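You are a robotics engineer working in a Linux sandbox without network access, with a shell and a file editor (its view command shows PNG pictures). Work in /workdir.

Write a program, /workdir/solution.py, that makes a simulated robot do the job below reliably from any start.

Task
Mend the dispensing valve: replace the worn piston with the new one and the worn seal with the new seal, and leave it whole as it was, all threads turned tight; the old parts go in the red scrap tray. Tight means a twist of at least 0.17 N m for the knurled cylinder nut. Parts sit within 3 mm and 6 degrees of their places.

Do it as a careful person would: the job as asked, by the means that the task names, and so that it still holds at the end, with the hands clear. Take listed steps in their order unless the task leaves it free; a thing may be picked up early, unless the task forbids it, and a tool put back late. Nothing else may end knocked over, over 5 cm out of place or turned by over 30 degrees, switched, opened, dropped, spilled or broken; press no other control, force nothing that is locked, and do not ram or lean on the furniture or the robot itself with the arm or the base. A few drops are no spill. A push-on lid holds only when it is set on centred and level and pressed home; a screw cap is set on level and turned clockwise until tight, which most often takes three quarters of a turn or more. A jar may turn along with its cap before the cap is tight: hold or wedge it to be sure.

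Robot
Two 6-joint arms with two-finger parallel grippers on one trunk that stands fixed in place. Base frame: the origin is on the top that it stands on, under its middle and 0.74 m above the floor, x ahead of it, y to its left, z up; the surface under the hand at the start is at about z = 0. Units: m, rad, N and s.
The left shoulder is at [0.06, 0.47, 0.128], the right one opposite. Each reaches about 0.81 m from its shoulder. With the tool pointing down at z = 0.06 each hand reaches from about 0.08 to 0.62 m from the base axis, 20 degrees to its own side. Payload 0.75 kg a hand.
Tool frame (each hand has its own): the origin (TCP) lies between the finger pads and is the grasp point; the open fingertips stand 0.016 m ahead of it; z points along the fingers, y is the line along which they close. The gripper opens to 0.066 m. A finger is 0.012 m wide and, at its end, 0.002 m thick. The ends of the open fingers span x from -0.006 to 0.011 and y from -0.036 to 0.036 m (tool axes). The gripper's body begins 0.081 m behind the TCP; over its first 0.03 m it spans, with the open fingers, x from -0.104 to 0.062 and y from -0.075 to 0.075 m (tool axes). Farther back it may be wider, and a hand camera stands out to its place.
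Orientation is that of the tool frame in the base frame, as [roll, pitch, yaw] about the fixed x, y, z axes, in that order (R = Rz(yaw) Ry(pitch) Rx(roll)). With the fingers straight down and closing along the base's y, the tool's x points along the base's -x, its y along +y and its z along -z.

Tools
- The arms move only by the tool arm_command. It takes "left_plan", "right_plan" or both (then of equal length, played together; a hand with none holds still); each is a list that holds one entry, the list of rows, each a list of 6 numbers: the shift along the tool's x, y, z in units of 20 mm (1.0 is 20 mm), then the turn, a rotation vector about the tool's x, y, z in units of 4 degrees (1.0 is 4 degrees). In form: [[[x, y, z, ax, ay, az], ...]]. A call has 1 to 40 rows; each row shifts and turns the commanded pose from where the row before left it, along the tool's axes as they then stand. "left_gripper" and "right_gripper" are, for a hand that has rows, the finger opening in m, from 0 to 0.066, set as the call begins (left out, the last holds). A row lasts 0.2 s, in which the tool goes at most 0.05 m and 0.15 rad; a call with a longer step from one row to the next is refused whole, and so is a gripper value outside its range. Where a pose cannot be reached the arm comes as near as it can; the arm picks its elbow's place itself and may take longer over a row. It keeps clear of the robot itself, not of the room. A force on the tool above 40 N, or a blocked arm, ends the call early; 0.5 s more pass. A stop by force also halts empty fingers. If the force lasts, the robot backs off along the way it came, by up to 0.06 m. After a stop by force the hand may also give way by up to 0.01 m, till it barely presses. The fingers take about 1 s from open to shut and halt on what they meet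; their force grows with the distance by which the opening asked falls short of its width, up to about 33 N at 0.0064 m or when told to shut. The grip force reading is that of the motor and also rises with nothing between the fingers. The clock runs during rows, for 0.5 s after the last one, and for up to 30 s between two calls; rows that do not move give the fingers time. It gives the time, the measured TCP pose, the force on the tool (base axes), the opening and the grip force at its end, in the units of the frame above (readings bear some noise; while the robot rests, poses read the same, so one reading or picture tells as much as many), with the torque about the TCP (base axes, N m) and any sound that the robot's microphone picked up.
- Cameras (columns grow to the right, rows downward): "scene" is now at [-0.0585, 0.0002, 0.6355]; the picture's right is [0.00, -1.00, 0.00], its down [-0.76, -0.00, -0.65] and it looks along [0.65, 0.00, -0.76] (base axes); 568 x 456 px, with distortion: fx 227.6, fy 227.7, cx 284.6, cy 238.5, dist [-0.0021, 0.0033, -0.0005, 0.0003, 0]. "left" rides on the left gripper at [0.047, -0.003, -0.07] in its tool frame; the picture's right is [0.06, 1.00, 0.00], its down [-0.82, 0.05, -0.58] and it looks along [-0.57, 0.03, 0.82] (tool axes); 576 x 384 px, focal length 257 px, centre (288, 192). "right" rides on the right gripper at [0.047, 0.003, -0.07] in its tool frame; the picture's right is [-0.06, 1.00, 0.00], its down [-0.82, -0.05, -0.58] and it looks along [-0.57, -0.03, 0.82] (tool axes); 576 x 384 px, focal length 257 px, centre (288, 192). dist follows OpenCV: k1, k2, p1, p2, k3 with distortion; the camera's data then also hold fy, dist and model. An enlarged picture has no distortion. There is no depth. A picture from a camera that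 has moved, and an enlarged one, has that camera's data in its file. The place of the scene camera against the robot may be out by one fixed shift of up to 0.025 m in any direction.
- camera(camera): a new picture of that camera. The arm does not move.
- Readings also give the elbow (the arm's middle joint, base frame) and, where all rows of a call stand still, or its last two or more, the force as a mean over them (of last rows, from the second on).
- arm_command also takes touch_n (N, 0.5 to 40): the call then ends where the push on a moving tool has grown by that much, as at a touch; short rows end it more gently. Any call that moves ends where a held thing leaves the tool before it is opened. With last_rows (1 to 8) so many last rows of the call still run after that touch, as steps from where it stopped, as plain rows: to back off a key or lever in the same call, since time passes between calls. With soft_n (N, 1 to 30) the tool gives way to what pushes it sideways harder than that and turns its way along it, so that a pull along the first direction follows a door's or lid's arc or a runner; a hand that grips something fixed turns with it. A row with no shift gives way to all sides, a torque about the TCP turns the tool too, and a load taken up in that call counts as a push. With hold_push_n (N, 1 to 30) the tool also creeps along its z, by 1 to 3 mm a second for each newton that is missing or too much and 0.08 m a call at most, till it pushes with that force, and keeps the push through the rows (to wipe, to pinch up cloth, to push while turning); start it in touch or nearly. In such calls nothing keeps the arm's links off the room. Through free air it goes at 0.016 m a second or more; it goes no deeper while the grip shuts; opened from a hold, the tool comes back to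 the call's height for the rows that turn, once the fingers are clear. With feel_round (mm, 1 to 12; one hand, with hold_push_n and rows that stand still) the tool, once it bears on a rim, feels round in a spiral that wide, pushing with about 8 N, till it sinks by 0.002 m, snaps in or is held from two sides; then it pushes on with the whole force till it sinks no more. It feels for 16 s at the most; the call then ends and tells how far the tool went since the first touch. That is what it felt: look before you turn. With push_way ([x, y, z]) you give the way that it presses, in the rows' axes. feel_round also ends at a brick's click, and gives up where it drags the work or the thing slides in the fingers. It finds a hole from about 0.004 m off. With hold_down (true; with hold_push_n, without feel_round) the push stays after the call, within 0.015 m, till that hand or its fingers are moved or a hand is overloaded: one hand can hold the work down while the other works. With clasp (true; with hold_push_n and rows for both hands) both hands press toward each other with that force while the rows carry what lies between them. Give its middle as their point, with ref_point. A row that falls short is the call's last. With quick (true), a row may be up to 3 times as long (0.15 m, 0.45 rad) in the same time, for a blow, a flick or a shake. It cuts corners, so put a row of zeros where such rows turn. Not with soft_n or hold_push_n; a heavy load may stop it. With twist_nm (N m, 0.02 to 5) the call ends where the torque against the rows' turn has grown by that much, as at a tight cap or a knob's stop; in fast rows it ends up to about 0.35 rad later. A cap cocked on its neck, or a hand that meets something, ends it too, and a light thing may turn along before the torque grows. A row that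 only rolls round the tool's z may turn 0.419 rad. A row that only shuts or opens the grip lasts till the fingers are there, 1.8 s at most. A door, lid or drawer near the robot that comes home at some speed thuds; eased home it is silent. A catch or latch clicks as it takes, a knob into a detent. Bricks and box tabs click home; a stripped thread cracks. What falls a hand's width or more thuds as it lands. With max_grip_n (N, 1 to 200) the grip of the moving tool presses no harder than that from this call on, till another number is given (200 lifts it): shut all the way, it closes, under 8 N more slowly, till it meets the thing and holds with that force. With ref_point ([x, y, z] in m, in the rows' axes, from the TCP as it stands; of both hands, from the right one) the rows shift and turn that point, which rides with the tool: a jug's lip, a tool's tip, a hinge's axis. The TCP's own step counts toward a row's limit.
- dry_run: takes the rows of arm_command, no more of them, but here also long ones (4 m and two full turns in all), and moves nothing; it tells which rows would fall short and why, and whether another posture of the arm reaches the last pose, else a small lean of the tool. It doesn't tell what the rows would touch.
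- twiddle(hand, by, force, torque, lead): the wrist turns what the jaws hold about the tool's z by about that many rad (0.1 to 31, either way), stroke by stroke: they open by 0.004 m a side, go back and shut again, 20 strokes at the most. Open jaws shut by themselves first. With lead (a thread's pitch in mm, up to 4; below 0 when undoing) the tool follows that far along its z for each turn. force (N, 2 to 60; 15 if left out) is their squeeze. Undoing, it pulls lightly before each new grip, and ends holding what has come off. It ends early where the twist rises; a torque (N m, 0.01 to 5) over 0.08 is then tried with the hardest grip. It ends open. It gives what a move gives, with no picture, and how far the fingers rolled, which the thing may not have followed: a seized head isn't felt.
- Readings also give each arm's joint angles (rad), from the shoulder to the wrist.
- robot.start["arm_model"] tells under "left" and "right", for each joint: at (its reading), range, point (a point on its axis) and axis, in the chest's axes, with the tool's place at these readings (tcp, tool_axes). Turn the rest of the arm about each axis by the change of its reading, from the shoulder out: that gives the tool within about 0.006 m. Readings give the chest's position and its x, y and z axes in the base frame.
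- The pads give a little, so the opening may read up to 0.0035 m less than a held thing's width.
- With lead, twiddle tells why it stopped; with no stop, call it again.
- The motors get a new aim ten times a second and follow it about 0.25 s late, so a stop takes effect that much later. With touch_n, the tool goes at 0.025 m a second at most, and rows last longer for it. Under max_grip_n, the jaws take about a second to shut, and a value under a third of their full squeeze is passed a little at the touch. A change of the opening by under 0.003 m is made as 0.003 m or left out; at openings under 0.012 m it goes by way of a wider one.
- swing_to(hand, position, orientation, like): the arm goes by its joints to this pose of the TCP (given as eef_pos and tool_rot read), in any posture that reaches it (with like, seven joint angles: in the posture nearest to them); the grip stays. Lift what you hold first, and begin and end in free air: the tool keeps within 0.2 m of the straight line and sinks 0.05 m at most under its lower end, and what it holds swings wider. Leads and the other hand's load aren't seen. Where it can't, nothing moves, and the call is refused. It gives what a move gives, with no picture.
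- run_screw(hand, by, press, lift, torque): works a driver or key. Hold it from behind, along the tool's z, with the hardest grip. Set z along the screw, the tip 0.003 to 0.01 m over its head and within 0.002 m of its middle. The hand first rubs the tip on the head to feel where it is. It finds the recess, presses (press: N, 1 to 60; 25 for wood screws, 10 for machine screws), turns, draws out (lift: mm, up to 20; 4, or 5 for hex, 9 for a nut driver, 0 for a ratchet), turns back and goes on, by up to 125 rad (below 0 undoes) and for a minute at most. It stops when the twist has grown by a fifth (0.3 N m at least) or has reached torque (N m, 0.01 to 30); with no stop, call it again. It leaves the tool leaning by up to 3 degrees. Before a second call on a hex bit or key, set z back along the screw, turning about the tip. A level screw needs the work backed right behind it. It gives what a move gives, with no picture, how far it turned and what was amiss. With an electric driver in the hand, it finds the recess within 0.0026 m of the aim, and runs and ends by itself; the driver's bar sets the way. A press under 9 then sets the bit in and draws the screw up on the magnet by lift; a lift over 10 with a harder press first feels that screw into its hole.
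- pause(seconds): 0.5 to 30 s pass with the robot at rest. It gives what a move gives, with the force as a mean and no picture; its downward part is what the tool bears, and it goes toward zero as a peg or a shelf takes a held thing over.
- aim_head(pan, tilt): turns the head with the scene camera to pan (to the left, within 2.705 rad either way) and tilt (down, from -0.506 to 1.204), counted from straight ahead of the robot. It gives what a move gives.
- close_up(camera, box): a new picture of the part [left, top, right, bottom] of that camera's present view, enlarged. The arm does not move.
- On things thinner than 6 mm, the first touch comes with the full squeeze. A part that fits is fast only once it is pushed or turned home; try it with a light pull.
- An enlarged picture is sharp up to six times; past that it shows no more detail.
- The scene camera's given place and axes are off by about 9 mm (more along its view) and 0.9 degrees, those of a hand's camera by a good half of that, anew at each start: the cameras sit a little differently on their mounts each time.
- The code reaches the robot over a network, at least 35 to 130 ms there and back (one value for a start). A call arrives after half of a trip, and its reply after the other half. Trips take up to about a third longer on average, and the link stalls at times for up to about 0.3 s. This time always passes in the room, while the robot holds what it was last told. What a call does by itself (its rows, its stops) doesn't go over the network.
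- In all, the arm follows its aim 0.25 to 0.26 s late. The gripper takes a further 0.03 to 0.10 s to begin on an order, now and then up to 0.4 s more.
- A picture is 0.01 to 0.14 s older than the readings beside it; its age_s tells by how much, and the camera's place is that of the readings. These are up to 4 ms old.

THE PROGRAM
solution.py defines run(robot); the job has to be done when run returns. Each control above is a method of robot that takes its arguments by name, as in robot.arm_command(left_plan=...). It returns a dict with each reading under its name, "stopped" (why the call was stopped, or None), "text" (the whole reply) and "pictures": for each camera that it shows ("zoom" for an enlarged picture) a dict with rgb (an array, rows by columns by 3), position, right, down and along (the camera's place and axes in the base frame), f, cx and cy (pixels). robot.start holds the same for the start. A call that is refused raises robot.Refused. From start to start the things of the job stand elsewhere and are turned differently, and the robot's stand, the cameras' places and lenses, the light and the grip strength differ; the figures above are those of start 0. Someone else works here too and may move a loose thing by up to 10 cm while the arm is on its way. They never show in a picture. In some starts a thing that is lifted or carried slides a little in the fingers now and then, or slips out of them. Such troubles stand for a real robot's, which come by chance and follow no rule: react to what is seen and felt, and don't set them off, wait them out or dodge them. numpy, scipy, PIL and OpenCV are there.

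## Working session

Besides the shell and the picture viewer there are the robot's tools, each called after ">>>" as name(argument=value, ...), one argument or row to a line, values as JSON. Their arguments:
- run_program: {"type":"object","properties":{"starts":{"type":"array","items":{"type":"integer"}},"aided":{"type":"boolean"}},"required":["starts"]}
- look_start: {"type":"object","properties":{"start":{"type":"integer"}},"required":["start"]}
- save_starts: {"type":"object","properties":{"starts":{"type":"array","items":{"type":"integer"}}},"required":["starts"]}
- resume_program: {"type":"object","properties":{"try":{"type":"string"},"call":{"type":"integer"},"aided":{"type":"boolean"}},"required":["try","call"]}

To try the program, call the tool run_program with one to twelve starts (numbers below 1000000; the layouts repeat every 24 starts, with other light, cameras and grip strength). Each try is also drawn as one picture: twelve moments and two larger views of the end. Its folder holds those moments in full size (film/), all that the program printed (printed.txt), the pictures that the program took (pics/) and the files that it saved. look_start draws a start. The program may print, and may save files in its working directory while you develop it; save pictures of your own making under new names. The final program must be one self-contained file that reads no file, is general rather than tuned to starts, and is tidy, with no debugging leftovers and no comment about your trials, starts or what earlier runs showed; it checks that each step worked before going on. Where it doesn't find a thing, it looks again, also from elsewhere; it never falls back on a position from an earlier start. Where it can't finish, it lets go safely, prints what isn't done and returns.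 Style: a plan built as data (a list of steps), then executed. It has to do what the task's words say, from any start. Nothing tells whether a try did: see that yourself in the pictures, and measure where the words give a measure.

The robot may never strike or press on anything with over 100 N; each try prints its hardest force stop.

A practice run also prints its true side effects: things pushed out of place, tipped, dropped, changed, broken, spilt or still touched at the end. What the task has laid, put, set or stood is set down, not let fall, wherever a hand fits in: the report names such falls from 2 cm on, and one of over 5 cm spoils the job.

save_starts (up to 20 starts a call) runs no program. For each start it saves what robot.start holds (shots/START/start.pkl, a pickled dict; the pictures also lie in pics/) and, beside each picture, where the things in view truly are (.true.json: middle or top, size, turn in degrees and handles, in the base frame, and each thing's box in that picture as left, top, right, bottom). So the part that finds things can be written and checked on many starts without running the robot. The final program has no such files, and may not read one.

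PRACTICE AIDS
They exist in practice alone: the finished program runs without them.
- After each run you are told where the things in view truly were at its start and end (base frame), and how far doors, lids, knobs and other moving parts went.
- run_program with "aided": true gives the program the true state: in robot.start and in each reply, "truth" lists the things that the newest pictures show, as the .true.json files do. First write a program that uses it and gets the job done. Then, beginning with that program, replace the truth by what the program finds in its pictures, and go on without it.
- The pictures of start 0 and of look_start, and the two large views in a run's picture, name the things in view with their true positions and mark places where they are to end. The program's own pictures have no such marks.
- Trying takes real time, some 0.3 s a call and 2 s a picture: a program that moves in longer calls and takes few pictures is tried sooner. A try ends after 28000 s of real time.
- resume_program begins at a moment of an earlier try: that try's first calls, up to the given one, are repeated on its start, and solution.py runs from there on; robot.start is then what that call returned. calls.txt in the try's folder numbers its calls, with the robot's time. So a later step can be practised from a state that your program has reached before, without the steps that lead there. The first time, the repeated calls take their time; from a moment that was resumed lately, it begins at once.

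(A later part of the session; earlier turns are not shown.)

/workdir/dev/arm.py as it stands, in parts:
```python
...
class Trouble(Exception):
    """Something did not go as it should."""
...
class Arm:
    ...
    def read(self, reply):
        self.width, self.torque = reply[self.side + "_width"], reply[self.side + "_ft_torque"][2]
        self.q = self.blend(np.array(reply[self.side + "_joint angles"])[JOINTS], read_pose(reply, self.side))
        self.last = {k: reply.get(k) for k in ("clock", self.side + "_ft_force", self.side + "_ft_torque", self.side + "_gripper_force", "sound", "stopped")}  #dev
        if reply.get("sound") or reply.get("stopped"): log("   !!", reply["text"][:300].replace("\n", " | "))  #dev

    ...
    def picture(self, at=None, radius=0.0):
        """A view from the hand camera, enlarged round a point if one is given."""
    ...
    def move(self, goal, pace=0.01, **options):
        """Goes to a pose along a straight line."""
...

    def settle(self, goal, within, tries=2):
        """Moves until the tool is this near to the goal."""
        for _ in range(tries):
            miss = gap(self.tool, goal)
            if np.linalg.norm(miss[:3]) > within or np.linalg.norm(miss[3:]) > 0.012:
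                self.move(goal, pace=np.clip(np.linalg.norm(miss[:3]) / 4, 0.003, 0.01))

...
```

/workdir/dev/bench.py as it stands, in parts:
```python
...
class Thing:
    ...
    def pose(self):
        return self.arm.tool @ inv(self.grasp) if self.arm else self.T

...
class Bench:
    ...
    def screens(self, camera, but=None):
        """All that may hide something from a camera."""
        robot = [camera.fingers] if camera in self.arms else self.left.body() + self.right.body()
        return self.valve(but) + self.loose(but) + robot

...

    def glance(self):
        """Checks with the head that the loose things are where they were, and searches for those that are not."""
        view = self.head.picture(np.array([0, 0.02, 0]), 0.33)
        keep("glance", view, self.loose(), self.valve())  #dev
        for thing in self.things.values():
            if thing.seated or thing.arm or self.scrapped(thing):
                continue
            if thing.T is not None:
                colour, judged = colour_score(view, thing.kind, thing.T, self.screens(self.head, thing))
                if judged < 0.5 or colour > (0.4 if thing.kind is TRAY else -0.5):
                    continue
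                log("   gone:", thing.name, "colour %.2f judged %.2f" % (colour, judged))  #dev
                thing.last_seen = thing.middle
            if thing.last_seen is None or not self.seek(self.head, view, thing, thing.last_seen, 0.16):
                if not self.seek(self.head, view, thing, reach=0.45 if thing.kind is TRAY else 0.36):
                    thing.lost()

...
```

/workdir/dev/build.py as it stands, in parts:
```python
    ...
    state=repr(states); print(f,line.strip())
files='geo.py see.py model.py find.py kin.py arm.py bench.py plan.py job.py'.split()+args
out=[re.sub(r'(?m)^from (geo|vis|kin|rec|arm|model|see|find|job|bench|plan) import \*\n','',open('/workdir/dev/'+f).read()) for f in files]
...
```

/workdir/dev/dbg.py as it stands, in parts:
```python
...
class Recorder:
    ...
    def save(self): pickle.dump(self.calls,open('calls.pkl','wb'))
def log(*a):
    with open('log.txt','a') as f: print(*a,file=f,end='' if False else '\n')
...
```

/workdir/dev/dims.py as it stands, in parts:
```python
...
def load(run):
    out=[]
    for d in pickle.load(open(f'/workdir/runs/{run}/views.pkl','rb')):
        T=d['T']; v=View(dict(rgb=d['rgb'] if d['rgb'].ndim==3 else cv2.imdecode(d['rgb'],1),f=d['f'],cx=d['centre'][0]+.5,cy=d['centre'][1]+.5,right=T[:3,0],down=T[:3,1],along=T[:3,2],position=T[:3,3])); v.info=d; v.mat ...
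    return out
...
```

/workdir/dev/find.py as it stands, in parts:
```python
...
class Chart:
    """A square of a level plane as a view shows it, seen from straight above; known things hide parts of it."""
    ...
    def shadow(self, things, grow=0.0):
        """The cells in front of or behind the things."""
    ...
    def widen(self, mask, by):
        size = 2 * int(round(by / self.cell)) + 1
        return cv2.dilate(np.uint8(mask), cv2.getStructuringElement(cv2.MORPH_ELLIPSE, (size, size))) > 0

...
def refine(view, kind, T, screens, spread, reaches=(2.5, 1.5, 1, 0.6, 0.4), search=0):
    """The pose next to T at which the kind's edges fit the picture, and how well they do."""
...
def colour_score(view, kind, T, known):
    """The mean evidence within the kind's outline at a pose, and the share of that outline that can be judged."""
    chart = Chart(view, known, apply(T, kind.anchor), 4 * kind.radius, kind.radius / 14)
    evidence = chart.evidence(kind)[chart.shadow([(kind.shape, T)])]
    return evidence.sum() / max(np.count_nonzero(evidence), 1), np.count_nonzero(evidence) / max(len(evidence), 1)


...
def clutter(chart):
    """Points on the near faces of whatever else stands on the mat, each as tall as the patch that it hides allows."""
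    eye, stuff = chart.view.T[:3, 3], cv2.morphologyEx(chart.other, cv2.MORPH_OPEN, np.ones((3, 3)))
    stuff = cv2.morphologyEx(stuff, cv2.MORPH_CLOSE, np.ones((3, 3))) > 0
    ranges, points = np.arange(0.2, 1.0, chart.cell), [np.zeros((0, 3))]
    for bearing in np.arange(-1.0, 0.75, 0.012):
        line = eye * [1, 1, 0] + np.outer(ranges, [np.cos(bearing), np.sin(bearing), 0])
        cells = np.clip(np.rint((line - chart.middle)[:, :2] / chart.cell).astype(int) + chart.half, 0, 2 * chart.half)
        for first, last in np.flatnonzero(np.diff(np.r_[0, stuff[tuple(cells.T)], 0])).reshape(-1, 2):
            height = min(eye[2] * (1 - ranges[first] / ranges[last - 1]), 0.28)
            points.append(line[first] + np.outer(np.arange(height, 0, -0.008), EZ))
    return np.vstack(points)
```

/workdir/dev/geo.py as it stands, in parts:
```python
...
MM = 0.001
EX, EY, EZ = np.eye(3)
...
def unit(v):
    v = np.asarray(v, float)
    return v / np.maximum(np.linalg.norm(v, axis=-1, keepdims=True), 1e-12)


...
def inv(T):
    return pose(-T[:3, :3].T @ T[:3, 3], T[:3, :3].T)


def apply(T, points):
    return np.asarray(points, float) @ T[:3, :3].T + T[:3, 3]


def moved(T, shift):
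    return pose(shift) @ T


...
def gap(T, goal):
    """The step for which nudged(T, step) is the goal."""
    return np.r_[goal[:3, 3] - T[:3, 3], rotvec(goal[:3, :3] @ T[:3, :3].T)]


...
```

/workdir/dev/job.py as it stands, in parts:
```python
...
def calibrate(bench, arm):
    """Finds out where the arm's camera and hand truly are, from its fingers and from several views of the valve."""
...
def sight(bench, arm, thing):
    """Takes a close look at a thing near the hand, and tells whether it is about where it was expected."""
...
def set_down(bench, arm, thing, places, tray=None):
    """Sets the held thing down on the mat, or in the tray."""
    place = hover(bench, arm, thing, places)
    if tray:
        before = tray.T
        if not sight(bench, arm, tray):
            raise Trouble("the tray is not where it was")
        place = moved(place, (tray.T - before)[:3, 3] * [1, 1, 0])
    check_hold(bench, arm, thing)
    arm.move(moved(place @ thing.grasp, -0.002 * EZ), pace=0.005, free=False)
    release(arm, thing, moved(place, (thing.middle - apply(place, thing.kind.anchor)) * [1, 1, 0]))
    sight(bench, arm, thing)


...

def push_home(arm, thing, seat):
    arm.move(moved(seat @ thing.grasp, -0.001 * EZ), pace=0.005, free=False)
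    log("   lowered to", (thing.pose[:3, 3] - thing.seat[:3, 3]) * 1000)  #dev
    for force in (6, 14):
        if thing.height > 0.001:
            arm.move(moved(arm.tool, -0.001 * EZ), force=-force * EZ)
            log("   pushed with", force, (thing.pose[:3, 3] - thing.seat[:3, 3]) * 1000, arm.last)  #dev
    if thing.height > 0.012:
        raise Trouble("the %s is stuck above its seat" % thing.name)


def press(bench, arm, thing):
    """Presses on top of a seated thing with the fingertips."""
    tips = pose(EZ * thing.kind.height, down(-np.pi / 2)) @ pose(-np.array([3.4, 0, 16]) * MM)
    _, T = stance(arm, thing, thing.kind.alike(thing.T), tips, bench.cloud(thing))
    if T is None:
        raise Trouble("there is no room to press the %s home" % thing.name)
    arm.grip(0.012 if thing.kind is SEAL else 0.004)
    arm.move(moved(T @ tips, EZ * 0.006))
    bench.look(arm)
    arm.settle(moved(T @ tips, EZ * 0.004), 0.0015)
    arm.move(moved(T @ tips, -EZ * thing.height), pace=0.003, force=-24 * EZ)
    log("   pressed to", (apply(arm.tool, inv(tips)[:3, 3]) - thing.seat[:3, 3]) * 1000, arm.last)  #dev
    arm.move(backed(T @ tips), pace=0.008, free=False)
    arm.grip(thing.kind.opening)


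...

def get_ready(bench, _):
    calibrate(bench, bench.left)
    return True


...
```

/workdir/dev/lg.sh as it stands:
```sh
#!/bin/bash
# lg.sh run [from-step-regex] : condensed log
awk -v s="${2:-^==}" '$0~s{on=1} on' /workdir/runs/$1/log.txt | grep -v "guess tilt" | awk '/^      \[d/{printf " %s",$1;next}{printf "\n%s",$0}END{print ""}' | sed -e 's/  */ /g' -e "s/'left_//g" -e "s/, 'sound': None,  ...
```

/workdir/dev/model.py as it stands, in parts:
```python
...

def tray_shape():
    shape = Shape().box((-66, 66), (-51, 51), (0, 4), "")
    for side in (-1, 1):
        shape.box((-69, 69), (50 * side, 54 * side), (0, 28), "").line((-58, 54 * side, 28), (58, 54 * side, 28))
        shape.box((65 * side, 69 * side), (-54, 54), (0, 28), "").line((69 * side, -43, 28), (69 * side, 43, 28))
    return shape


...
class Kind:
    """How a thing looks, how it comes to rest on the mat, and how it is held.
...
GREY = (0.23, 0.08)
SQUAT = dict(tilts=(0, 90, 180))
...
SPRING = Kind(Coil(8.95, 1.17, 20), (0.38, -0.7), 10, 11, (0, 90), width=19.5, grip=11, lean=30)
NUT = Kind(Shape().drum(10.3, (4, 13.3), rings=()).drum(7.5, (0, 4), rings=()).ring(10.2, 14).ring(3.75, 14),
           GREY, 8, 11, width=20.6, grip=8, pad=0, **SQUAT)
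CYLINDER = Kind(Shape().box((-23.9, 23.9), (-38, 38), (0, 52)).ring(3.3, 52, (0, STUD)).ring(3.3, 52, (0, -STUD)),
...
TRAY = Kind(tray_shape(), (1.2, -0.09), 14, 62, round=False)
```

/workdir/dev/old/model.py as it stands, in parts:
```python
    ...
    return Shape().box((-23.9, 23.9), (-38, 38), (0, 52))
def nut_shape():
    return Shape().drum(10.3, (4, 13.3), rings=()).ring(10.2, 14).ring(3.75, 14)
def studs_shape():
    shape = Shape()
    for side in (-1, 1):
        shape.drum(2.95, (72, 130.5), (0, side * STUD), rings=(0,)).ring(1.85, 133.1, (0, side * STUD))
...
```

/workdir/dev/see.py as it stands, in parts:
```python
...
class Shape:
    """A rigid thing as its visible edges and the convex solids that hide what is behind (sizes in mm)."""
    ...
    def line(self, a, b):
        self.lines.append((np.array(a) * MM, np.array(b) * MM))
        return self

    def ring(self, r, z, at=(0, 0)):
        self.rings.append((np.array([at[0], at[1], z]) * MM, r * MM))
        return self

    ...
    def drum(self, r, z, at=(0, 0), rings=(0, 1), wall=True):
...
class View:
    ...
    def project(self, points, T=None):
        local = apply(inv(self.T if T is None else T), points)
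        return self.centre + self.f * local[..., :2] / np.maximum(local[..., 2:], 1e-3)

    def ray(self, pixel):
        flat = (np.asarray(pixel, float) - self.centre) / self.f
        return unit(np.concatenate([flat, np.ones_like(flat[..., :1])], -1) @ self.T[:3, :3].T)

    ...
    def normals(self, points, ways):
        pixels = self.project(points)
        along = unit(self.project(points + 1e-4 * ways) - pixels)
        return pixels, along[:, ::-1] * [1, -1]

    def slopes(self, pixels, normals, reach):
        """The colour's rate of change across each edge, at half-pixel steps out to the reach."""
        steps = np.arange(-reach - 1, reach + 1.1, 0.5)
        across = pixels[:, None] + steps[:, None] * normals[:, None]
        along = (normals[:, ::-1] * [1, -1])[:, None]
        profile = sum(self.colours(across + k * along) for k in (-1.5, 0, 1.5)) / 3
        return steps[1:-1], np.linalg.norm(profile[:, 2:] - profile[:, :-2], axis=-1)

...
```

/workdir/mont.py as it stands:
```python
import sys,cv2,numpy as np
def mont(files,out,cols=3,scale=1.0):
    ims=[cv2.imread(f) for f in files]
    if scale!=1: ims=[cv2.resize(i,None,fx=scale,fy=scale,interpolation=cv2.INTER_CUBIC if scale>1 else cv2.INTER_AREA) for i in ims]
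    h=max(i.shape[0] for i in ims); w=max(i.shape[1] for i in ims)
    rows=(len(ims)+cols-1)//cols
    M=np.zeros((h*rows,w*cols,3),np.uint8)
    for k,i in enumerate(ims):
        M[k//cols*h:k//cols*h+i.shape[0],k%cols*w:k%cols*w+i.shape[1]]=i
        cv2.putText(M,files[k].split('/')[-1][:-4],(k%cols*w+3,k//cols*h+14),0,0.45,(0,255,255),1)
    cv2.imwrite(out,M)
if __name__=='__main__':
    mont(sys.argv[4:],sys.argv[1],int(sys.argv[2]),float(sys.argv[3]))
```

```bash
cd /workdir/dev; W=140 ./lg.sh 026_start33 '^== 11' | grep -v "  move t" | cut -c1-130 | awk '/move t/{next} {print}' | head -70
```

```text
== 11 fit the new piston call 328 t 581 [d118]
 travel t 592 miss [-0.66 -0.55 -1.93 0.58 1.68 2.23] q [ 1.34 0.83 0.91 -0.48 1.68 2.1 ]
 sight new piston sure 1.04 [ 0.6 0.83 -1.04] [d119]
 measure new piston share 0.91 n 336 [ 0.14 -0.28 0.67 6.2 -10.36 -3.1 ] [d120]
 measure new piston share 0.89 n 292 [-1.16 -1.33 -0.38 -2.97 10.06 5.27] [d121]
 travel t 611 miss [ 1.84 -0.37 0.44 -7.73 1.94 -1.95] q [ 1.5 0.04 2.22 -0.55 1.18 2.27]
 measure new piston share 0.87 n 277 [ 0.65 0.29 -0.53 5.82 -8.67 0.75] [d122]
 sight new piston sure 1.13 [-0.47 -0.84 0.38] [d123] [d124]
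 travel t 632 miss [ 1.69 1.35 -1.03 11.37 7. -4.44] q [0.69 0.01 2.27 0.53 1.15 0.9 ]
 sight new piston sure 0.81 [ 1.44 -0.08 -0.3 ] [d125]
 measure new piston share 0.75 n 362 [-0.64 -0.56 0.38 1.48 -3.19 -0.28] [d126]
 measure new piston share 0.81 n 274 [ -0.46 -0.73 -2.88 5.5 -15.27 -2.62] [d127]
 travel t 648 miss [ 0.43 -1.17 -1.16 4. 0.7 -0.42] q [ 0.71 0.05 2.27 0.64 1.2 -2.32]
 measure new piston share 0.83 n 282 [ 0.37 -0.09 0.04 -0.64 2.16 1.18] [d128]
 sight new piston sure 0.70 [2.52 0.79 0.24] [d129] [d130]
 travel t 669 miss [ -2.31 -2.87 0.41 -16.36 1.74 1.01] q [ 1.46 -0.02 2.2 -0.42 1.15 2.14]
 sight new piston sure 1.02 [-0.86 2.1 -1.17] [d131]
 measure new piston share 0.93 n 462 [ 0.53 -0.14 0.43 -1.23 4.02 2.1 ] [d132]
 measure new piston share 0.95 n 421 [-0.32 0.11 -0.14 -0.11 -1.01 -1.32] [d133]
 travel t 686 miss [ 1.42 1.32 -1.34 4.95 -0.94 -9.43] q [ 0.79 -0.06 1.97 0.8 0.99 1.67]
 look share 0.92 n 145 [-0.62 0.11 -0.28 0.93 -3.67 1.88] [d134]
 measure new piston share 0.93 n 426 [0.04 0.07 0.1 2.5 0.62 0. ] [d135]
 trimmed in 8 [0.61 0.08]
 sunk to [ 0.44 -0.06 30.42] entry 34.0 tilt [ 5.7 -13.99]
 lowered to [-0.96 -9.13 21.14]
 pushed with 6 [-1.02 -9.71 21.05] {'clock': 707.9, ft_force': [-0.7, 3.1, 13.0], ft_torque': [0.04, 0.08, -0.14], gripper_force':
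 pushed with 14 [ -1.5 -10.67 20.63] {'clock': 710.9, ft_force': [2.6, 2.1, 22.3], ft_torque': [-0.01, 0.34, -0.39], gripper_force
 TROUBLE the new piston is stuck above its seat | call 389
 measure new piston share 0.94 n 460 [ 0.57 0.41 1.73 215.34 -36.69 2.89] [d136]
 travel t 724 miss [ 0.72 -2.12 1.82 -12.06 -7.37 -3.51] q [ 1.11 -0.16 2.35 0.06 0.85 -0.56]
 measure new piston share 0.93 n 455 [ 0.46 0.17 -0.21 7.36 -0.41 0.95] [d137]
 sight new piston sure 1.08 [ 0.67 -0.08 -1.04] [d138] [d139]
 travel t 736 miss [ 0.68 -1.51 2.11 -7.51 -4.49 -9.13] q [ 0.98 -0.34 2.53 0.28 0.69 -0.84]
 sight new piston sure 1.09 [ 0.44 -0.16 0.56] [d140]
 measure new piston share 0.95 n 442 [-0.13 -0.02 0.09 6.27 -0.24 0.69] [d141]
 measure new piston share 0.91 n 380 [ 0.54 0.25 -0.76 1.54 -0.82 1.84] [d142]
 travel t 756 miss [ 0.65 1.02 -3.72 10.39 9.29 0.64] q [ 0.87 -0.16 2.07 0.72 0.75 1.96]
 look share 0.98 n 138 [ 0.01 0.03 -0.26 1.9 -0.81 0.7 ] [d143]
 measure new piston share 0.94 n 429 [0.03 0.16 0.27 5.33 0.31 0.01] [d144]
 trimmed in 6 [-0.17 0.1 ]
 sunk to [-0.37 -0.47 28.3 ] entry 34.0 tilt [ 12.1 -14.28]
 lowered to [ 0.82 -8.44 20.29]
 pushed with 6 [ 0.85 -8.72 20.09] {'clock': 775.3, ft_force': [1.9, 3.3, 15.4], ft_torque': [-0.04, 0.21, -0.35], gripper_force':
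 pushed with 14 [ 0.69 -8.96 19.98] {'clock': 778.3, ft_force': [0.6, -3.0, 17.1], ft_torque': [-0.32, -0.01, 0.12], gripper_force
 TROUBLE the new piston is stuck above its seat | call 422
Traceback (most recent call last):
 File "solution.py", line 1808, in carry_out
 if step(bench, bench.things.get(name)):
 ~~~~^^^^^^^^^^^^^^^^^^^^^^^^^^^^^^^
 File "solution.py", line 1743, in fit_on
 push_home(arm, thing, seat)
 ~~~~~~~~~^^^^^^^^^^^^^^^^^^
 File "solution.py", line 1594, in push_home
 raise Trouble("the %s is stuck above its seat" % thing.name)
<run_path>.Trouble: the new piston is stuck above its seat

During handling of the above exception, another exception occurred:

Traceback (most recent call last):
 File "solution.py", line 1898, in run
 if not carry_out(bench,action,name):
 ~~~~~~~~~^^^^^^^^^^^^^^^^^^^
 File "solution.py", line 1812, in carry_out
 log(" TROUBLE", trouble, "| call", bench.robot.number()); bench.robot.troubled() #dev
 ~~~~~~~~~~~~~~~~~~~~^^
 File "solution.py", line 1885, in _troubled
 if self.troubles>=TROUBLES: raise Halt('too many troubles')
 ^^^^^^^^^^^^^^^^^^^^^^^^^^^^^^^
<run_path>.Halt: too many troubles
```

```bash
cd /workdir; R=runs/026_start33; python3 mont.py pics/a.png 3 0.75 $R/d017* $R/d084* $R/d094* $R/d135* $R/d136* $R/d143*; cd dev; W=130 ./lg.sh 026_start33 '^== 11' | grep -A4 "sunk to" | grep "move t"; W=130 ./lg.sh 026_start26 '^== 11' | grep -A9 "sunk to" | head -12
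```

```text
 move t 705 miss [ -1.53 -6.83 21.67 -49.03 -7.4 0.66] w 0.0322 F [-0.6, 1.7, 21.6]
 move t 708 miss [-0.03 -0.36 0.85 -4.64 1.68 4.57] w 0.0322 F [-0.7, 3.1, 13.0]
 move t 772 miss [ 0.34 -5.98 20.78 -47.95 -13.27 3.61] w 0.0322 F [-2.7, 0.8, 18.0]
 move t 775 miss [-0.04 -0.07 0.75 -4.36 -1.64 -0.16] w 0.0322 F [1.9, 3.3, 15.4]
 sunk to [ 0.14 0.84 30.4 ] entry 34.0 tilt [ 4.64 -15.49]
 move t 539 miss [ 0.22 0.43 9.03 -10.74 -7.63 -2.27] w 0.0322 F [0.5, -4.0, 14.4]
 lowered to [0.68 0.32 7.96]
 move t 542 miss [-0.07 0.05 0.53 -3.17 -1. -0.89] w 0.0322 F [2.8, -6.9, 16.9]
 pushed with 6 [0.67 0.21 7.47] {'clock': 541.6, ft_force': [2.8, -6.9, 16.9], ft_torque': [0.38, 0.21, 0.07], gripper_force': 32.
 move t 545 miss [-0.05 0.02 -2.79 -7.62 -2.63 -1.86] w 0.0322 F [-0.9, -1.2, 19.6]
 pushed with 14 [ 0.76 -0.15 3.63] {'clock': 544.7, ft_force': [-0.9, -1.2, 19.6], ft_torque': [0.65, 0.15, 0.06], gripper_force':
 move t 549 miss [ 0.37 0.75 0.38 -5.02 2.66 3.88] w 0.0472 F [0.5, 0.4, 0.9]
 look share 0.82 n 420 [ 0.37 -0.98 0.1 5.19 2.05 0.49] [d115]
 measure new piston share 0.99 n 439 [ -0.12 0.15 -0.27 -14.73 -7.06 -0. ] [d116]
--
 sunk to [-0.23 0.07 6.74] entry 10.0 tilt [ 7.86 -15.28]
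```

View /workdir/pics/a.png

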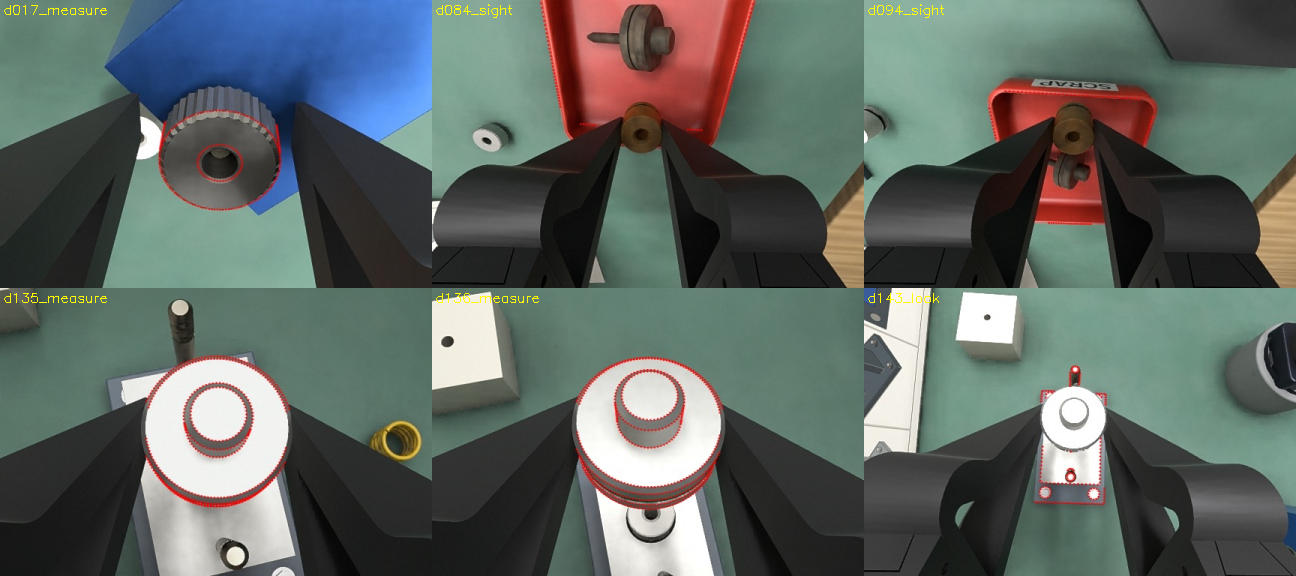

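```bash
cd /workdir; grep -B4 "sight tray" runs/026_start33/log.txt | grep -E "guess|sight" | cut -c1-120; ls runs/026_start33/film | tr '\n' ' '; cat dev/dims.py | head -30; python3 - <<'EOF'
from PIL import Image
import glob
fs=sorted(glob.glob('/workdir/runs/026_start33/film/*'))
ims=[Image.open(f) for f in fs]
print([i.size for i in ims][-4:])
a=Image.open('/workdir/runs/026_start33/film.png'); a.crop((0,400,1280,1000)).save('/workdir/pics/a.png')
EOF
```

```text
     guess tilt 0 weight 1.30 share 1.00 n 100 colour 0.85 judged 0.52 sure 1.30 [  0.87 264.32  13.17]
   sight tray sure 1.30 [ 0.2   0.03 -0.84]
     guess tilt 0 weight 0.90 share 0.40 n 58 colour 0.95 judged 0.41 sure 0.36 [ -3.76 263.34  14.37]
     guess tilt 0 weight 0.87 share 0.32 n 60 colour 0.92 judged 0.41 sure 0.27 [ -3.81 265.54  14.66]
     guess tilt 0 weight 0.80 share 0.14 n 64 colour 0.76 judged 0.41 sure 0.11 [ -2.95 255.56  13.83]
     guess tilt 0 weight 0.78 share 0.11 n 64 colour 0.75 judged 0.42 sure 0.08 [ -4.38 272.93  14.11]
   sight tray sure 0.74 [-15.85  -0.41   1.68]
     guess tilt 0 weight 0.79 share 0.89 n 55 colour 0.62 judged 0.36 sure 0.64 [  3.36 263.73  13.18]
     guess tilt 0 weight 0.75 share 0.15 n 34 colour 0.71 judged 0.26 sure 0.07 [  6.57 263.95  13.81]
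     guess tilt 0 weight 0.68 share 0.17 n 52 colour 0.55 judged 0.32 sure 0.09 [  8.4  245.38  14.33]
     guess tilt 0 weight 0.66 share 0.15 n 34 colour 0.70 judged 0.25 sure 0.06 [  7.53 263.77  14.21]
   sight tray sure 0.64 [18.46 -0.05 -1.68]
     guess tilt 0 weight 1.30 share 0.89 n 73 colour 0.84 judged 0.43 sure 1.16 [  3.14 263.57  12.89]
   sight tray sure 1.16 [-0.23 -0.17 -0.28]
00_0s.png 01_23s.png 02_58s.png 03_80s.png 04_114s.png 05_165s.png 06_233s.png 07_335s.png 08_470s.png 09_557s.png 10_667s.png 11_778s.png """dev: fit dimensions (and per-view camera poses) to saved views."""
from model import *
import pickle
np.set_printoptions(precision=2,suppress=True,linewidth=200)
def load(run):
    out=[]
    for d in pickle.load(open(f'/workdir/runs/{run}/views.pkl','rb')):
        T=d['T']; v=View(dict(rgb=d['rgb'] if d['rgb'].ndim==3 else cv2.imdecode(d['rgb'],1),f=d['f'],cx=d['centre'][0]+.5,cy=d['centre'][1]+.5,right=T[:3,0],down=T[:3,1],along=T[:3,2],position=T[:3,3])); v.info=d; v.mat=d.get('mat'); out.append(v)
    return out
def draw(view, things, others=(), scale=1, spacing=4):
    im=cv2.resize(view.rgb[:,:,::-1],None,fx=scale,fy=scale,interpolation=cv2.INTER_CUBIC)
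    for i,(shape,T) in enumerate(things):
        p,w=view.outline(shape,T,[t for j,t in enumerate(things) if j!=i]+list(others),spacing)
        for u in view.project(apply(T,p)):
            u=(u+0.5)*scale-0.5
            cv2.circle(im,(int(round(u[0]*16)),int(round(u[1]*16))),12,[(0,0,255),(255,0,255),(255,255,0)][i%3],-1,cv2.LINE_AA,4)
    return im
def adjust(views,make,P,reaches=(1.5,1,0.7,0.5,0.35,0.3),cams=(0.001,0.005),sig=2.0,screens=lambda v:()):
    """make(P)-> list of (shape,T)."""
    names=list(P); P0=dict(P); P=dict(P); n=len(names); T0=[v.T for v in views]
    for reach in reaches:
        things=make(P); pert=[make({**P,k:P[k]+1e-3}) for k in names]
        H=np.zeros((n+6*len(views),)*2); g=np.zeros(len(H)); tot=[]
        for iv,v in enumerate(views):
            for it,(shape,T) in enumerate(things):
                eye=apply(inv(T),v.T[:3,3]); sp=4*np.linalg.norm(eye-shape.middle)/v.f
                pts,ways=shape.samples(eye,sp); vis,_=v.outline(shape,T,[t for j,t in enumerate(things) if j!=it]+list(screens(v)),4)
                S={p.tobytes() for p in vis}; keep=np.array([p.tobytes() in S for p in pts])
                if keep.sum()<3: continue
                W=apply(T,pts[keep]); px,nr=v.normals(W,ways[keep]@T[:3,:3].T)
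[(640, 400), (640, 400), (640, 400), (640, 400)]
```

View /workdir/pics/a.png

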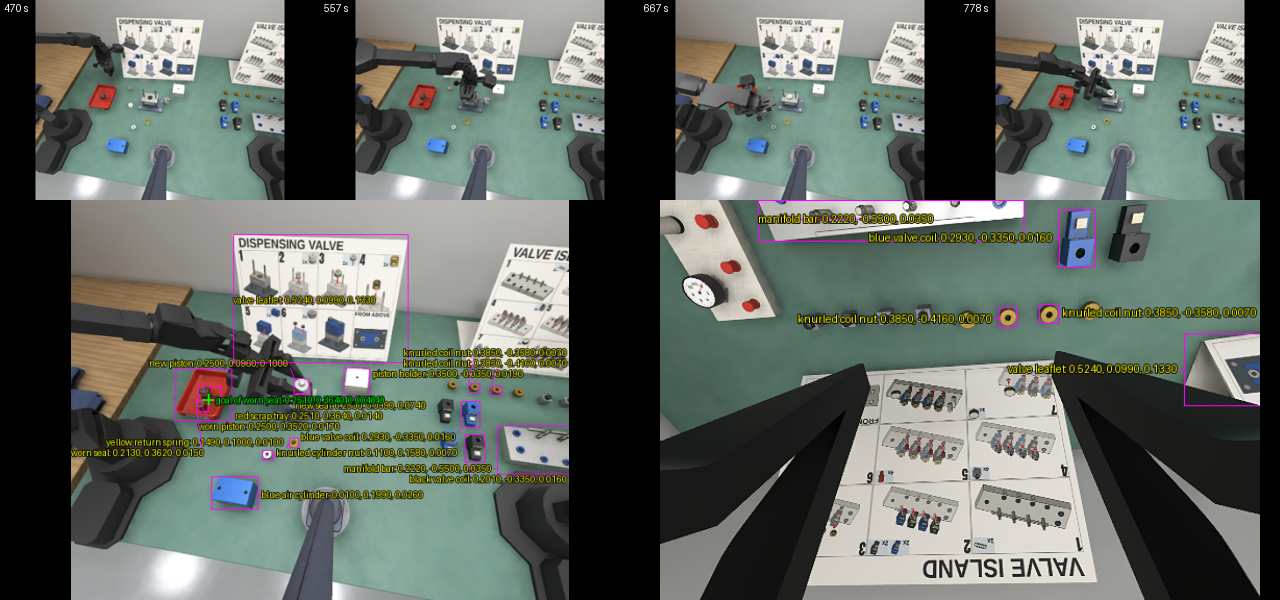

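```bash
cd /workdir/dev; grep -B12 "sight tray sure 0.74" ../runs/026_start33/log.txt | grep guess | head -3 | cut -c1-110; cat > t19.py <<'EOF'
import builtins,re,sys
builtins.log=lambda *a:0; builtins.keep=lambda *a,**k:0
from dims import *
from find import *
A=load('026_start33')
G=[(i+1,v) for i,v in enumerate(A) if v.info['tag']=='glance']
ref=None
for n,v in G:
    p=v.project(np.array([[0.22,0.1,0.05],[0.22,-0.1,0.0]])); 
    g=cv2.cvtColor(v.rgb,cv2.COLOR_RGB2GRAY).astype(np.float32)
    x0,x1=int(p[0,0]),int(p[1,0]); y=int(p[0,1]); patch=g[max(y-70,0):y,x0:x1]
    if ref is None: ref=patch
    print(n,np.round(cv2.phaseCorrelate(ref,patch)[0],1),end=' | ')
EOF
python3 t19.py; ./lg.sh 026_start33 | grep "^==" | cut -c1-60
```

```text
     guess tilt 0 weight 1.30 share 0.48 n 62 colour 0.95 judged 0.41 sure 0.63 [  0.88 264.7   12.55]
     guess tilt 0 weight 1.00 share 0.45 n 58 colour 0.99 judged 0.40 sure 0.45 [-12.54 262.88  13.67]
     guess tilt 0 weight 0.98 share 0.34 n 59 colour 0.97 judged 0.41 sure 0.33 [ -3.73 266.05  13.28]
2 [0.5 0. ] | 11 [0.6 0.1] | 12 [0.6 0.1] | 13 [0.6 0.1] | 18 [0.7 0. ] | 31 [ 0.5 -0. ] | 32 [0.5 0. ] | 42 [1.5 0.7] | 50 [0.5 0. ] | 51 [0.5 0. ] | 58 [0.5 0. ] | 59 [0.5 0. ] | 66 [0.5 0. ] | 67 [0.5 0. ] | 68 [ 0.5 -0. ] | 69 [ 0.5 -0. ] | 77 [0.5 0. ] | 78 [0.5 0. ] | 79 [0.5 0. ] | 88 [0.5 0. ] | 89 [0.5 0. ] | 90 [0.5 0. ] | 98 [ 1.  -2.8] | 99 [ 1.  -2.8] | 100 [ 1.  -2.8] | 107 [ 1.  -2.9] | 118 [ 0.5 -2. ] | 124 [ 1.  -2.9] | 130 [ 1.  -2.9] | 139 [ 1.  -2.9] | == 0 look over the bench call 0 t 0
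== 1 find out where the left hand truly is call 13 t 3
== 2 find the new seal call 26 t 27 [d011]
== 3 find the new piston call 27 t 27 [d012]
== 4 take off the left nut call 28 t 27 [d013]
== 5 take off the right nut call 101 t 163 [d032]
== 6 take off the cylinder call 176 t 307 [d051]
== 7 take off the spring call 195 t 342 [d059]
== 8 put the worn piston in the tray call 212 t 370 [d067] [
== 9 put the worn seal in the tray call 231 t 406 [d077] [d0
== 10 fit the new seal call 293 t 521 [d107]
== 11 fit the new piston call 328 t 581 [d118]
```

```bash
cd /workdir/dev; cat > t20.py <<'EOF'
import pickle,json,numpy as np
np.set_printoptions(precision=3,suppress=True,linewidth=200)
C=pickle.load(open('../runs/026_start33/calls.pkl','rb'))
for i in range(248,276):
    n,kw,r,_=C[i]
    if n=='arm_command': print(i,r['clock'],len(kw['left_plan'][0]) if 'left_plan' in kw else 'R',r['left_eef_pos'],np.round(r['left_tool_rot'],2),r['left_ft_force'],r['left_width'])
for t in json.load(open('../shots/9/pics/000_scene.true.json'))['things']:
    if 'leaflet' in t['name']: print(t)
EOF
python3 t20.py; cd ..; python3 mont.py pics/a.png 2 1 runs/026_start33/d090* runs/026_start33/d098*
```

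```text
250 444.3 22 [0.3924, 0.3632, 0.0609] [ 3.13 -0.04 -2.14] [1.5, -1.2, 1.1] 0.0204
252 447.6 13 [0.3906, 0.3641, 0.0259] [ 3.13 -0.04 -2.14] [-1.6, 0.3, 2.7] 0.0204
253 448.9 4 [0.3905, 0.3641, 0.0259] [ 3.13 -0.04 -2.14] [1.5, -1.2, -1.3] 0.0355
254 451.7 11 [0.3905, 0.3681, 0.07] [ 3.12 -0.04 -2.14] [-1.0, 0.4, -4.0] 0.0355
259 454.6 4 [0.3909, 0.3681, 0.0704] [ 3.13 -0.04 -2.14] [1.0, -0.6, 0.1] 0.0355
260 462.7 37 [0.3937, 0.359, 0.0736] [ 3.11 -0.02  2.31] [-3.1, 1.7, -0.6] 0.0355
262 465.4 10 [0.3911, 0.3585, 0.0265] [ 3.12 -0.03  2.3 ] [-4.1, 0.8, -0.3] 0.0355
264 466.9 4 [0.3914, 0.3585, 0.0265] [ 3.12 -0.03  2.3 ] [-1.7, -0.1, 0.5] 0.0207
265 469.8 11 [0.3904, 0.3594, 0.0593] [ 3.12 -0.03  2.3 ] [1.2, -1.4, -2.4] 0.0207
267 476.3 28 [0.1989, 0.3675, 0.0657] [3.1  0.01 3.09] [0.9, -0.6, -2.0] 0.0207
270 483.2 28 [0.3917, 0.3593, 0.0617] [ 3.12 -0.04  2.3 ] [-0.5, 0.8, 0.4] 0.0207
272 486.5 13 [0.393, 0.3585, 0.0262] [ 3.12 -0.03  2.3 ] [6.3, -1.0, 9.0] 0.0207
273 487.9 4 [0.3926, 0.3584, 0.0258] [ 3.12 -0.03  2.3 ] [-6.6, 3.0, -1.9] 0.0348
274 490.6 11 [0.3929, 0.3588, 0.0688] [ 3.11 -0.03  2.31] [0.9, 0.1, -1.6] 0.0348
{'name': 'valve island leaflet', 'centre': [0.559, -0.55, 0.133], 'size': [0.42, 0.193, 0.265], 'yaw': -90.0, 'tilt': 0, 'foot_top_z': [0.0, 0.265], 'box': [423, 104, 586, 238]}
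```

View /workdir/pics/a.png

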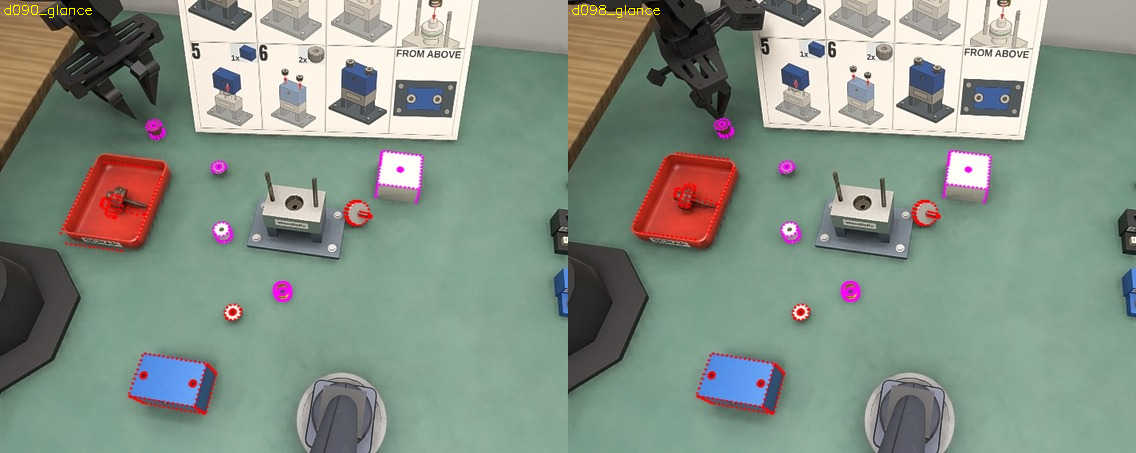

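```bash
cd /workdir/dev; cat > t21.py <<'EOF'
import builtins,re,sys,pickle,os
builtins.log=lambda *a:0; builtins.keep=lambda *a,**k:0
from dims import *
from find import *
def nutviews(runs):
    out=[]
    for run in runs:
        A=load(run); L=open(f'../runs/{run}/log.txt').read().split('\n')
        for a,b in zip(L,L[1:]):
            m=re.match(r'\s+measure (left|right) nut',a)
            if m:
                n=int(b.strip()[2:5]); v=A[n-1]; T=v.info['poses'][0]; ax=np.array([0,.029 if m[1]=='left' else -.029])
                if np.linalg.norm(T[:2,3]-ax)<0.006 and .12<T[2,3]<.139: out.append((run,n,v,T,ax))
    return out
if __name__=='__main__':
  for run in ['019_start4','019_start8','025_start8','026_start24','026_start26','026_start29','026_start33']:
    E=[]
    for run,n,v,T,ax in nutviews([run]):
        p=apply(T,NUT.anchor); ray=unit(p-v.T[:3,3]); s=(ax-p[:2])@ray[:2]/(ray[:2]@ray[:2]); E.append(s*1000)
    print(run,np.round(E,1))
EOF
python3 t21.py; cd ..; python3 - <<'EOF'
import pickle,cv2,numpy as np
A=pickle.load(open('/workdir/runs/026_start33/views.pkl','rb'))
ims=[cv2.resize(cv2.imdecode(A[n-1]['rgb'],1)[90:310,170:410,::-1],None,fx=2.2,fy=2.2,interpolation=cv2.INTER_CUBIC) for n in (17,41)]
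cv2.imwrite('/workdir/pics/a.png',np.hstack(ims))
EOF
```

```text
019_start4 [-0.1  0.8  0.5  6.7  6.4  6.4  6.5  6.4 -0.4 -0.5 -0.4  0.1  0.1 -0.6 -0.2  0.1]
019_start8 [-0.4  0.6 -0.1  0.3  0.8  0.3  1.1  0.2 -0.7  0.1  0.3  1.1  1.   1.2  1.2  0.3]
025_start8 [-0.3 -0.2 -0.1 -0.3 -0.3 -0.3 -0.3 -0.4 -2.   0.7  0.5 -0.1  0.1  0.1  0.2  0.1  0.2 -2.1]
026_start24 [ 0.2  0.1  5.6  5.7  0.7  0.4  0.5  0.4 -0.6 -1.  -0.9  4.6 -0.7  4.5 -0.4  4.7]
026_start26 [-0.2  5.9 -0.1 -0.4 -0.9 -0.3 -0.7  5.8  2.5  7.7 -4.  -0.8 -0.4 -0.2 -0.4 -0.6 -1.   0.1  1.5  1.7  1.7  1.6  1.3  1.7  1.7 -0.2 -0.8 -0.6 -0.9 -0.6 -1.  -0.7 -0.5 -0.5]
026_start29 [-0.6  6.   5.9  0.7  0.   5.8  0.2 -0.  -0.9 -0.9 -0.6 -0.4 -0.2 -1.   5.6  5.7]
026_start33 [-0.2  7.3  0.1  0.5  0.4  0.5  0.8  1.1  0.2 -0.7 -0.7 -0.1  0.4 -0.3  0.5  7.6 -0.5  0.7]
```

View /workdir/pics/a.png

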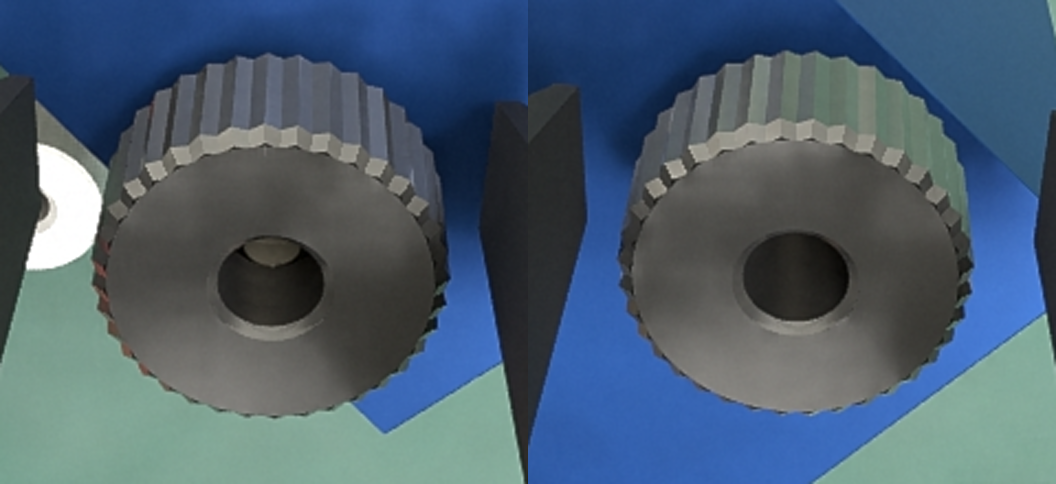

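```bash
cd /workdir/dev; cat > t22.py <<'EOF'
from t21 import *
V=nutviews(['019_start4','019_start8','025_start8','026_start24','026_start26','026_start29','026_start33'])
good=[]
for run,n,v,T,ax in V:
    p=apply(T,NUT.anchor); ray=unit(p-v.T[:3,3]); s=(ax-p[:2])@ray[:2]/(ray[:2]@ray[:2])
    if abs(s)<0.0008: good.append((v,T))
good=good[::3]; print(len(good))
def edge(r,z,sel):
    t=np.linspace(0,2*np.pi,120,endpoint=False); tot=[]
    for v,T in good:
        eye=apply(inv(T),v.T[:3,3]); c=np.cos(t-np.arctan2(eye[1],eye[0])); k=sel(c)
        P=np.c_[r*np.cos(t),r*np.sin(t),z+0*t][k]*MM; W=np.c_[-np.sin(t),np.cos(t),0*t][k]
        px,nr=v.normals(apply(T,P),W@T[:3,:3].T); st,sl=v.slopes(px,nr,0.5); tot.append(np.minimum(sl[:,len(st)//2],30).mean())
    return np.mean(tot)
print('side r', [(r,round(edge(r,13.3,lambda c:abs(c-0.1)<0.25),0)) for r in np.arange(9.8,11.7,0.2).round(1).tolist()])
print('near z', [(z,round(edge(10.9,z,lambda c:c>0.7),0)) for z in np.arange(12.0,15.8,0.3).round(1).tolist()])
print('low z', [(z,round(edge(10.9,z,lambda c:c>0.7),0)) for z in np.arange(0,7,0.5).round(1).tolist()])
print('bore r', [(r,round(edge(r,13.6,lambda c:abs(c)<0.3),0)) for r in np.arange(2.6,4.3,0.15).round(2).tolist()])
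print('bore z', [(z,round(edge(3.2,z,lambda c:c<-0.7),0)) for z in np.arange(12,15,0.25).round(2).tolist()])
EOF
python3 t22.py | sed -e 's/np.float32(\([0-9.]*\))/\1/g' -e 's/\.0)/)/g'
```

```text
29
side r [(9.8, 3), (10.0, 11), (10.2, 22), (10.4, 16), (10.6, 10), (10.8, 15), (11.0, 21), (11.2, 18), (11.4, 7), (11.6, 2)]
near z [(12.0, 4), (12.3, 7), (12.6, 11), (12.9, 13), (13.2, 11), (13.5, 7), (13.8, 3), (14.1, 2), (14.4, 2), (14.7, 3), (15.0, 8), (15.3, 13), (15.6, 16)]
low z [(0.0, 3), (0.5, 3), (1.0, 3), (1.5, 3), (2.0, 3), (2.5, 4), (3.0, 9), (3.5, 15), (4.0, 17), (4.5, 11), (5.0, 7), (5.5, 4), (6.0, 3), (6.5, 3)]
bore r [(2.6, 2), (2.75, 3), (2.9, 6), (3.05, 10), (3.2, 19), (3.35, 21), (3.5, 13), (3.65, 8), (3.8, 15), (3.95, 19), (4.1, 17), (4.25, 6)]
bore z [(12.0, 1), (12.25, 1), (12.5, 1), (12.75, 3), (13.0, 12), (13.25, 23), (13.5, 28), (13.75, 22), (14.0, 12), (14.25, 5), (14.5, 4), (14.75, 9)]
```

```bash
cd /workdir/dev; cat > t23.py <<'EOF'
from t21 import *
V=nutviews(['019_start4','019_start8','025_start8','026_start24','026_start26','026_start29','026_start33'])[::2]
def K(shape): return Kind(shape,GREY,8,11)
base=lambda r=10.3,rings=(): Shape().drum(r,(3.8,12.9),rings=rings).drum(7.5,(0,4),rings=())
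M={'old':NUT,
 'a':K(base(10.9,(0,1)).ring(10.22,14).ring(3.95,14).ring(3.28,13.5)),
 'b':K(base(10.9,(1,)).ring(10.22,14).ring(3.28,13.5)),
 'c':K(base(10.9,(0,1)).ring(10.22,14).ring(3.28,13.5))}
for name,k in M.items():
    E=[];S=[];W=[]
    for run,n,v,T,ax in V:
        p=apply(T,NUT.anchor); ray=unit(p-v.T[:3,3]); s=(ax-p[:2])@ray[:2]/(ray[:2]@ray[:2]); T0=moved(T,ray*s)
        fits=[refine(v,k,moved(T0,d),[],[.003]*3+[.01]*3) for d in [0*ray,v.T[:3,1]*.002,-v.T[:3,1]*.002,EZ*.003,-ray*.006]]
        es=[(apply(F,k.anchor)-apply(T0,k.anchor))@ray*1000 for F,m in fits]; sh=[m.share for F,m in fits]
        E.append(es[int(np.argmax(sh))]); S.append(max(sh)); W+= [x for x,e in zip(sh,es) if abs(e)>3.5]
    print(name,'depth mean %.2f sd %.2f max %.1f'%(np.mean(E),np.std(E),np.abs(E).max()),'share min %.2f mean %.2f'%(min(S),np.mean(S)),'wrong n %d share max %.2f'%(len(W),max(W,default=0)))
EOF
python3 t23.py
```

```text
old depth mean -1.56 sd 2.45 max 6.7 share min 0.76 mean 0.87 wrong n 69 share max 0.89
a depth mean -0.01 sd 1.02 max 3.5 share min 0.89 mean 0.92 wrong n 4 share max 0.91
b depth mean -0.32 sd 1.03 max 3.4 share min 0.86 mean 0.92 wrong n 15 share max 0.89
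c depth mean -0.06 sd 1.03 max 3.4 share min 0.87 mean 0.92 wrong n 6 share max 0.90
```

```bash
cd /workdir/dev; python3 - <<'EOF'
def sub(f,a,b,n=1):
    s=open(f).read(); assert s.count(a)>=1,(f,a); open(f,'w').write(s.replace(a,b) if n==0 else s.replace(a,b,n))
sub('model.py','''NUT = Kind(Shape().drum(10.3, (4, 13.3), rings=()).drum(7.5, (0, 4), rings=()).ring(10.2, 14).ring(3.75, 14),
           GREY, 8, 11, width=20.6, grip=8, pad=0, **SQUAT)''','''NUT = Kind(nut_shape(), GREY, 8, 11, width=20.6, grip=8, pad=0, **SQUAT)''')
sub('model.py','''def tray_shape():''','''def nut_shape():
    return Shape().drum(10.9, (3.8, 12.9)).drum(7.5, (0, 4), rings=()).ring(10.22, 14).ring(3.95, 14).ring(3.28, 13.5)


def tray_shape():''')
# clutter with depth
sub('find.py','''    """Points on the near faces of whatever else stands on the mat, each as tall as the patch that it hides allows."""''',
 '''    """Points in whatever else stands on the mat, taken to be as tall and as deep as the patch that it hides allows."""''')
sub('find.py','''            height = min(eye[2] * (1 - ranges[first] / ranges[last - 1]), 0.28)
            points.append(line[first] + np.outer(np.arange(height, 0, -0.008), EZ))''','''            for k in range(first, min(last, first + 30), 6):
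                height = min(eye[2] * (1 - ranges[k] / ranges[last - 1]), 0.28)
                points.append(line[k] + np.outer(np.arange(height, 0, -0.01 if k == first else -0.025), EZ))''')
# tray check
sub('bench.py','''    def glance(self):''','''    def stays(self, camera, view, thing):
        """Whether a view leaves it open, or shows, that a loose thing is where it was."""
        known = self.screens(camera, thing)
        if thing.kind is not TRAY:
            colour, judged = colour_score(view, thing.kind, thing.T, known)
            return judged < 0.5 or colour > -0.5
        chart = Chart(view, known, thing.middle, 0.16, 0.003)
        outline = chart.shadow([(TRAY.shape, thing.T)])
        amiss = (chart.red & ~chart.widen(outline, 0.006)) | (chart.mat & ~chart.widen(~outline, 0.006))
        log("   tray amiss %.0f of %.0f" % (np.sum(amiss & ~chart.hidden) * 9, np.sum(outline & ~chart.hidden) * 9))  #dev
        return np.sum(amiss & ~chart.hidden) * chart.cell ** 2 < 0.0006

    def glance(self):''')
sub('bench.py','''                colour, judged = colour_score(view, thing.kind, thing.T, self.screens(self.head, thing))
                if judged < 0.5 or colour > (0.4 if thing.kind is TRAY else -0.5):
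                    continue
                log("   gone:", thing.name, "colour %.2f judged %.2f" % (colour, judged))  #dev
''','''                if self.stays(self.head, view, thing):
                    continue
                log("   gone:", thing.name)  #dev
''')
sub('job.py','''    if tray:
        before = tray.T
        if not sight(bench, arm, tray):
            raise Trouble("the tray is not where it was")
        place = moved(place, (tray.T - before)[:3, 3] * [1, 1, 0])
''','''    if tray and not bench.stays(arm, arm.picture(), tray):
        raise Trouble("the tray is not where it was")
''')
# settle
sub('arm.py','''    def settle(self, goal, within, tries=2):
        """Moves until the tool is this near to the goal."""
        for _ in range(tries):
            miss = gap(self.tool, goal)
            if np.linalg.norm(miss[:3]) > within or np.linalg.norm(miss[3:]) > 0.012:
''','''    def settle(self, goal, within):
        """Moves until the tool is this near to the goal, or after some tries nearly so."""
        for slack in (1, 1.25, 1.6, 2, 2.5):
            miss = gap(self.tool, goal)
            if np.linalg.norm(miss[:3]) > within * slack or np.linalg.norm(miss[3:]) > 0.012 * slack:
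''')
s=open('job.py').read()
a=s.index('def push_home'); b=s.index('def press(')
s=s[:a]+'''def push_home(arm, thing, seat):
    """Lowers the held thing along its seat's axis in short moves, pushing harder wherever it makes no headway."""
    for force, step in ((0, max(thing.entry / 6, 0.005)), (6, 0.002), (14, 0.002)):
        before = np.inf
        while 0.001 < thing.height < before - 0.0015:
            before = thing.height
            arm.move(moved(seat @ thing.grasp, EZ * max(before - step, -0.001)), pace=0.003, force=-force * EZ)
            log("   pushed with", force, (thing.pose[:3, 3] - thing.seat[:3, 3]) * 1000, (thing.middle - thing.seat[:3, 3])[:2] * 1000)  #dev
    if thing.height > 0.012:
        raise Trouble("the %s is stuck above its seat" % thing.name)


'''+s[b:]
s=s.replace('''def get_ready(bench, _):
    calibrate(bench, bench.left)
    return True
''','''def get_ready(bench, side):
    calibrate(bench, getattr(bench, side))
    return True
''')
open('job.py','w').write(s)
EOF
git init -q . 2>/dev/null; grep -n "get_ready\|calibrate(" job.py
```

```text
29:def calibrate(bench, arm):
53:                calibrate(bench, arm)
133:        calibrate(bench, arm)
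377:def get_ready(bench, side):
378:    calibrate(bench, getattr(bench, side))
451:    ("find out where the left hand truly is", get_ready, None),
```

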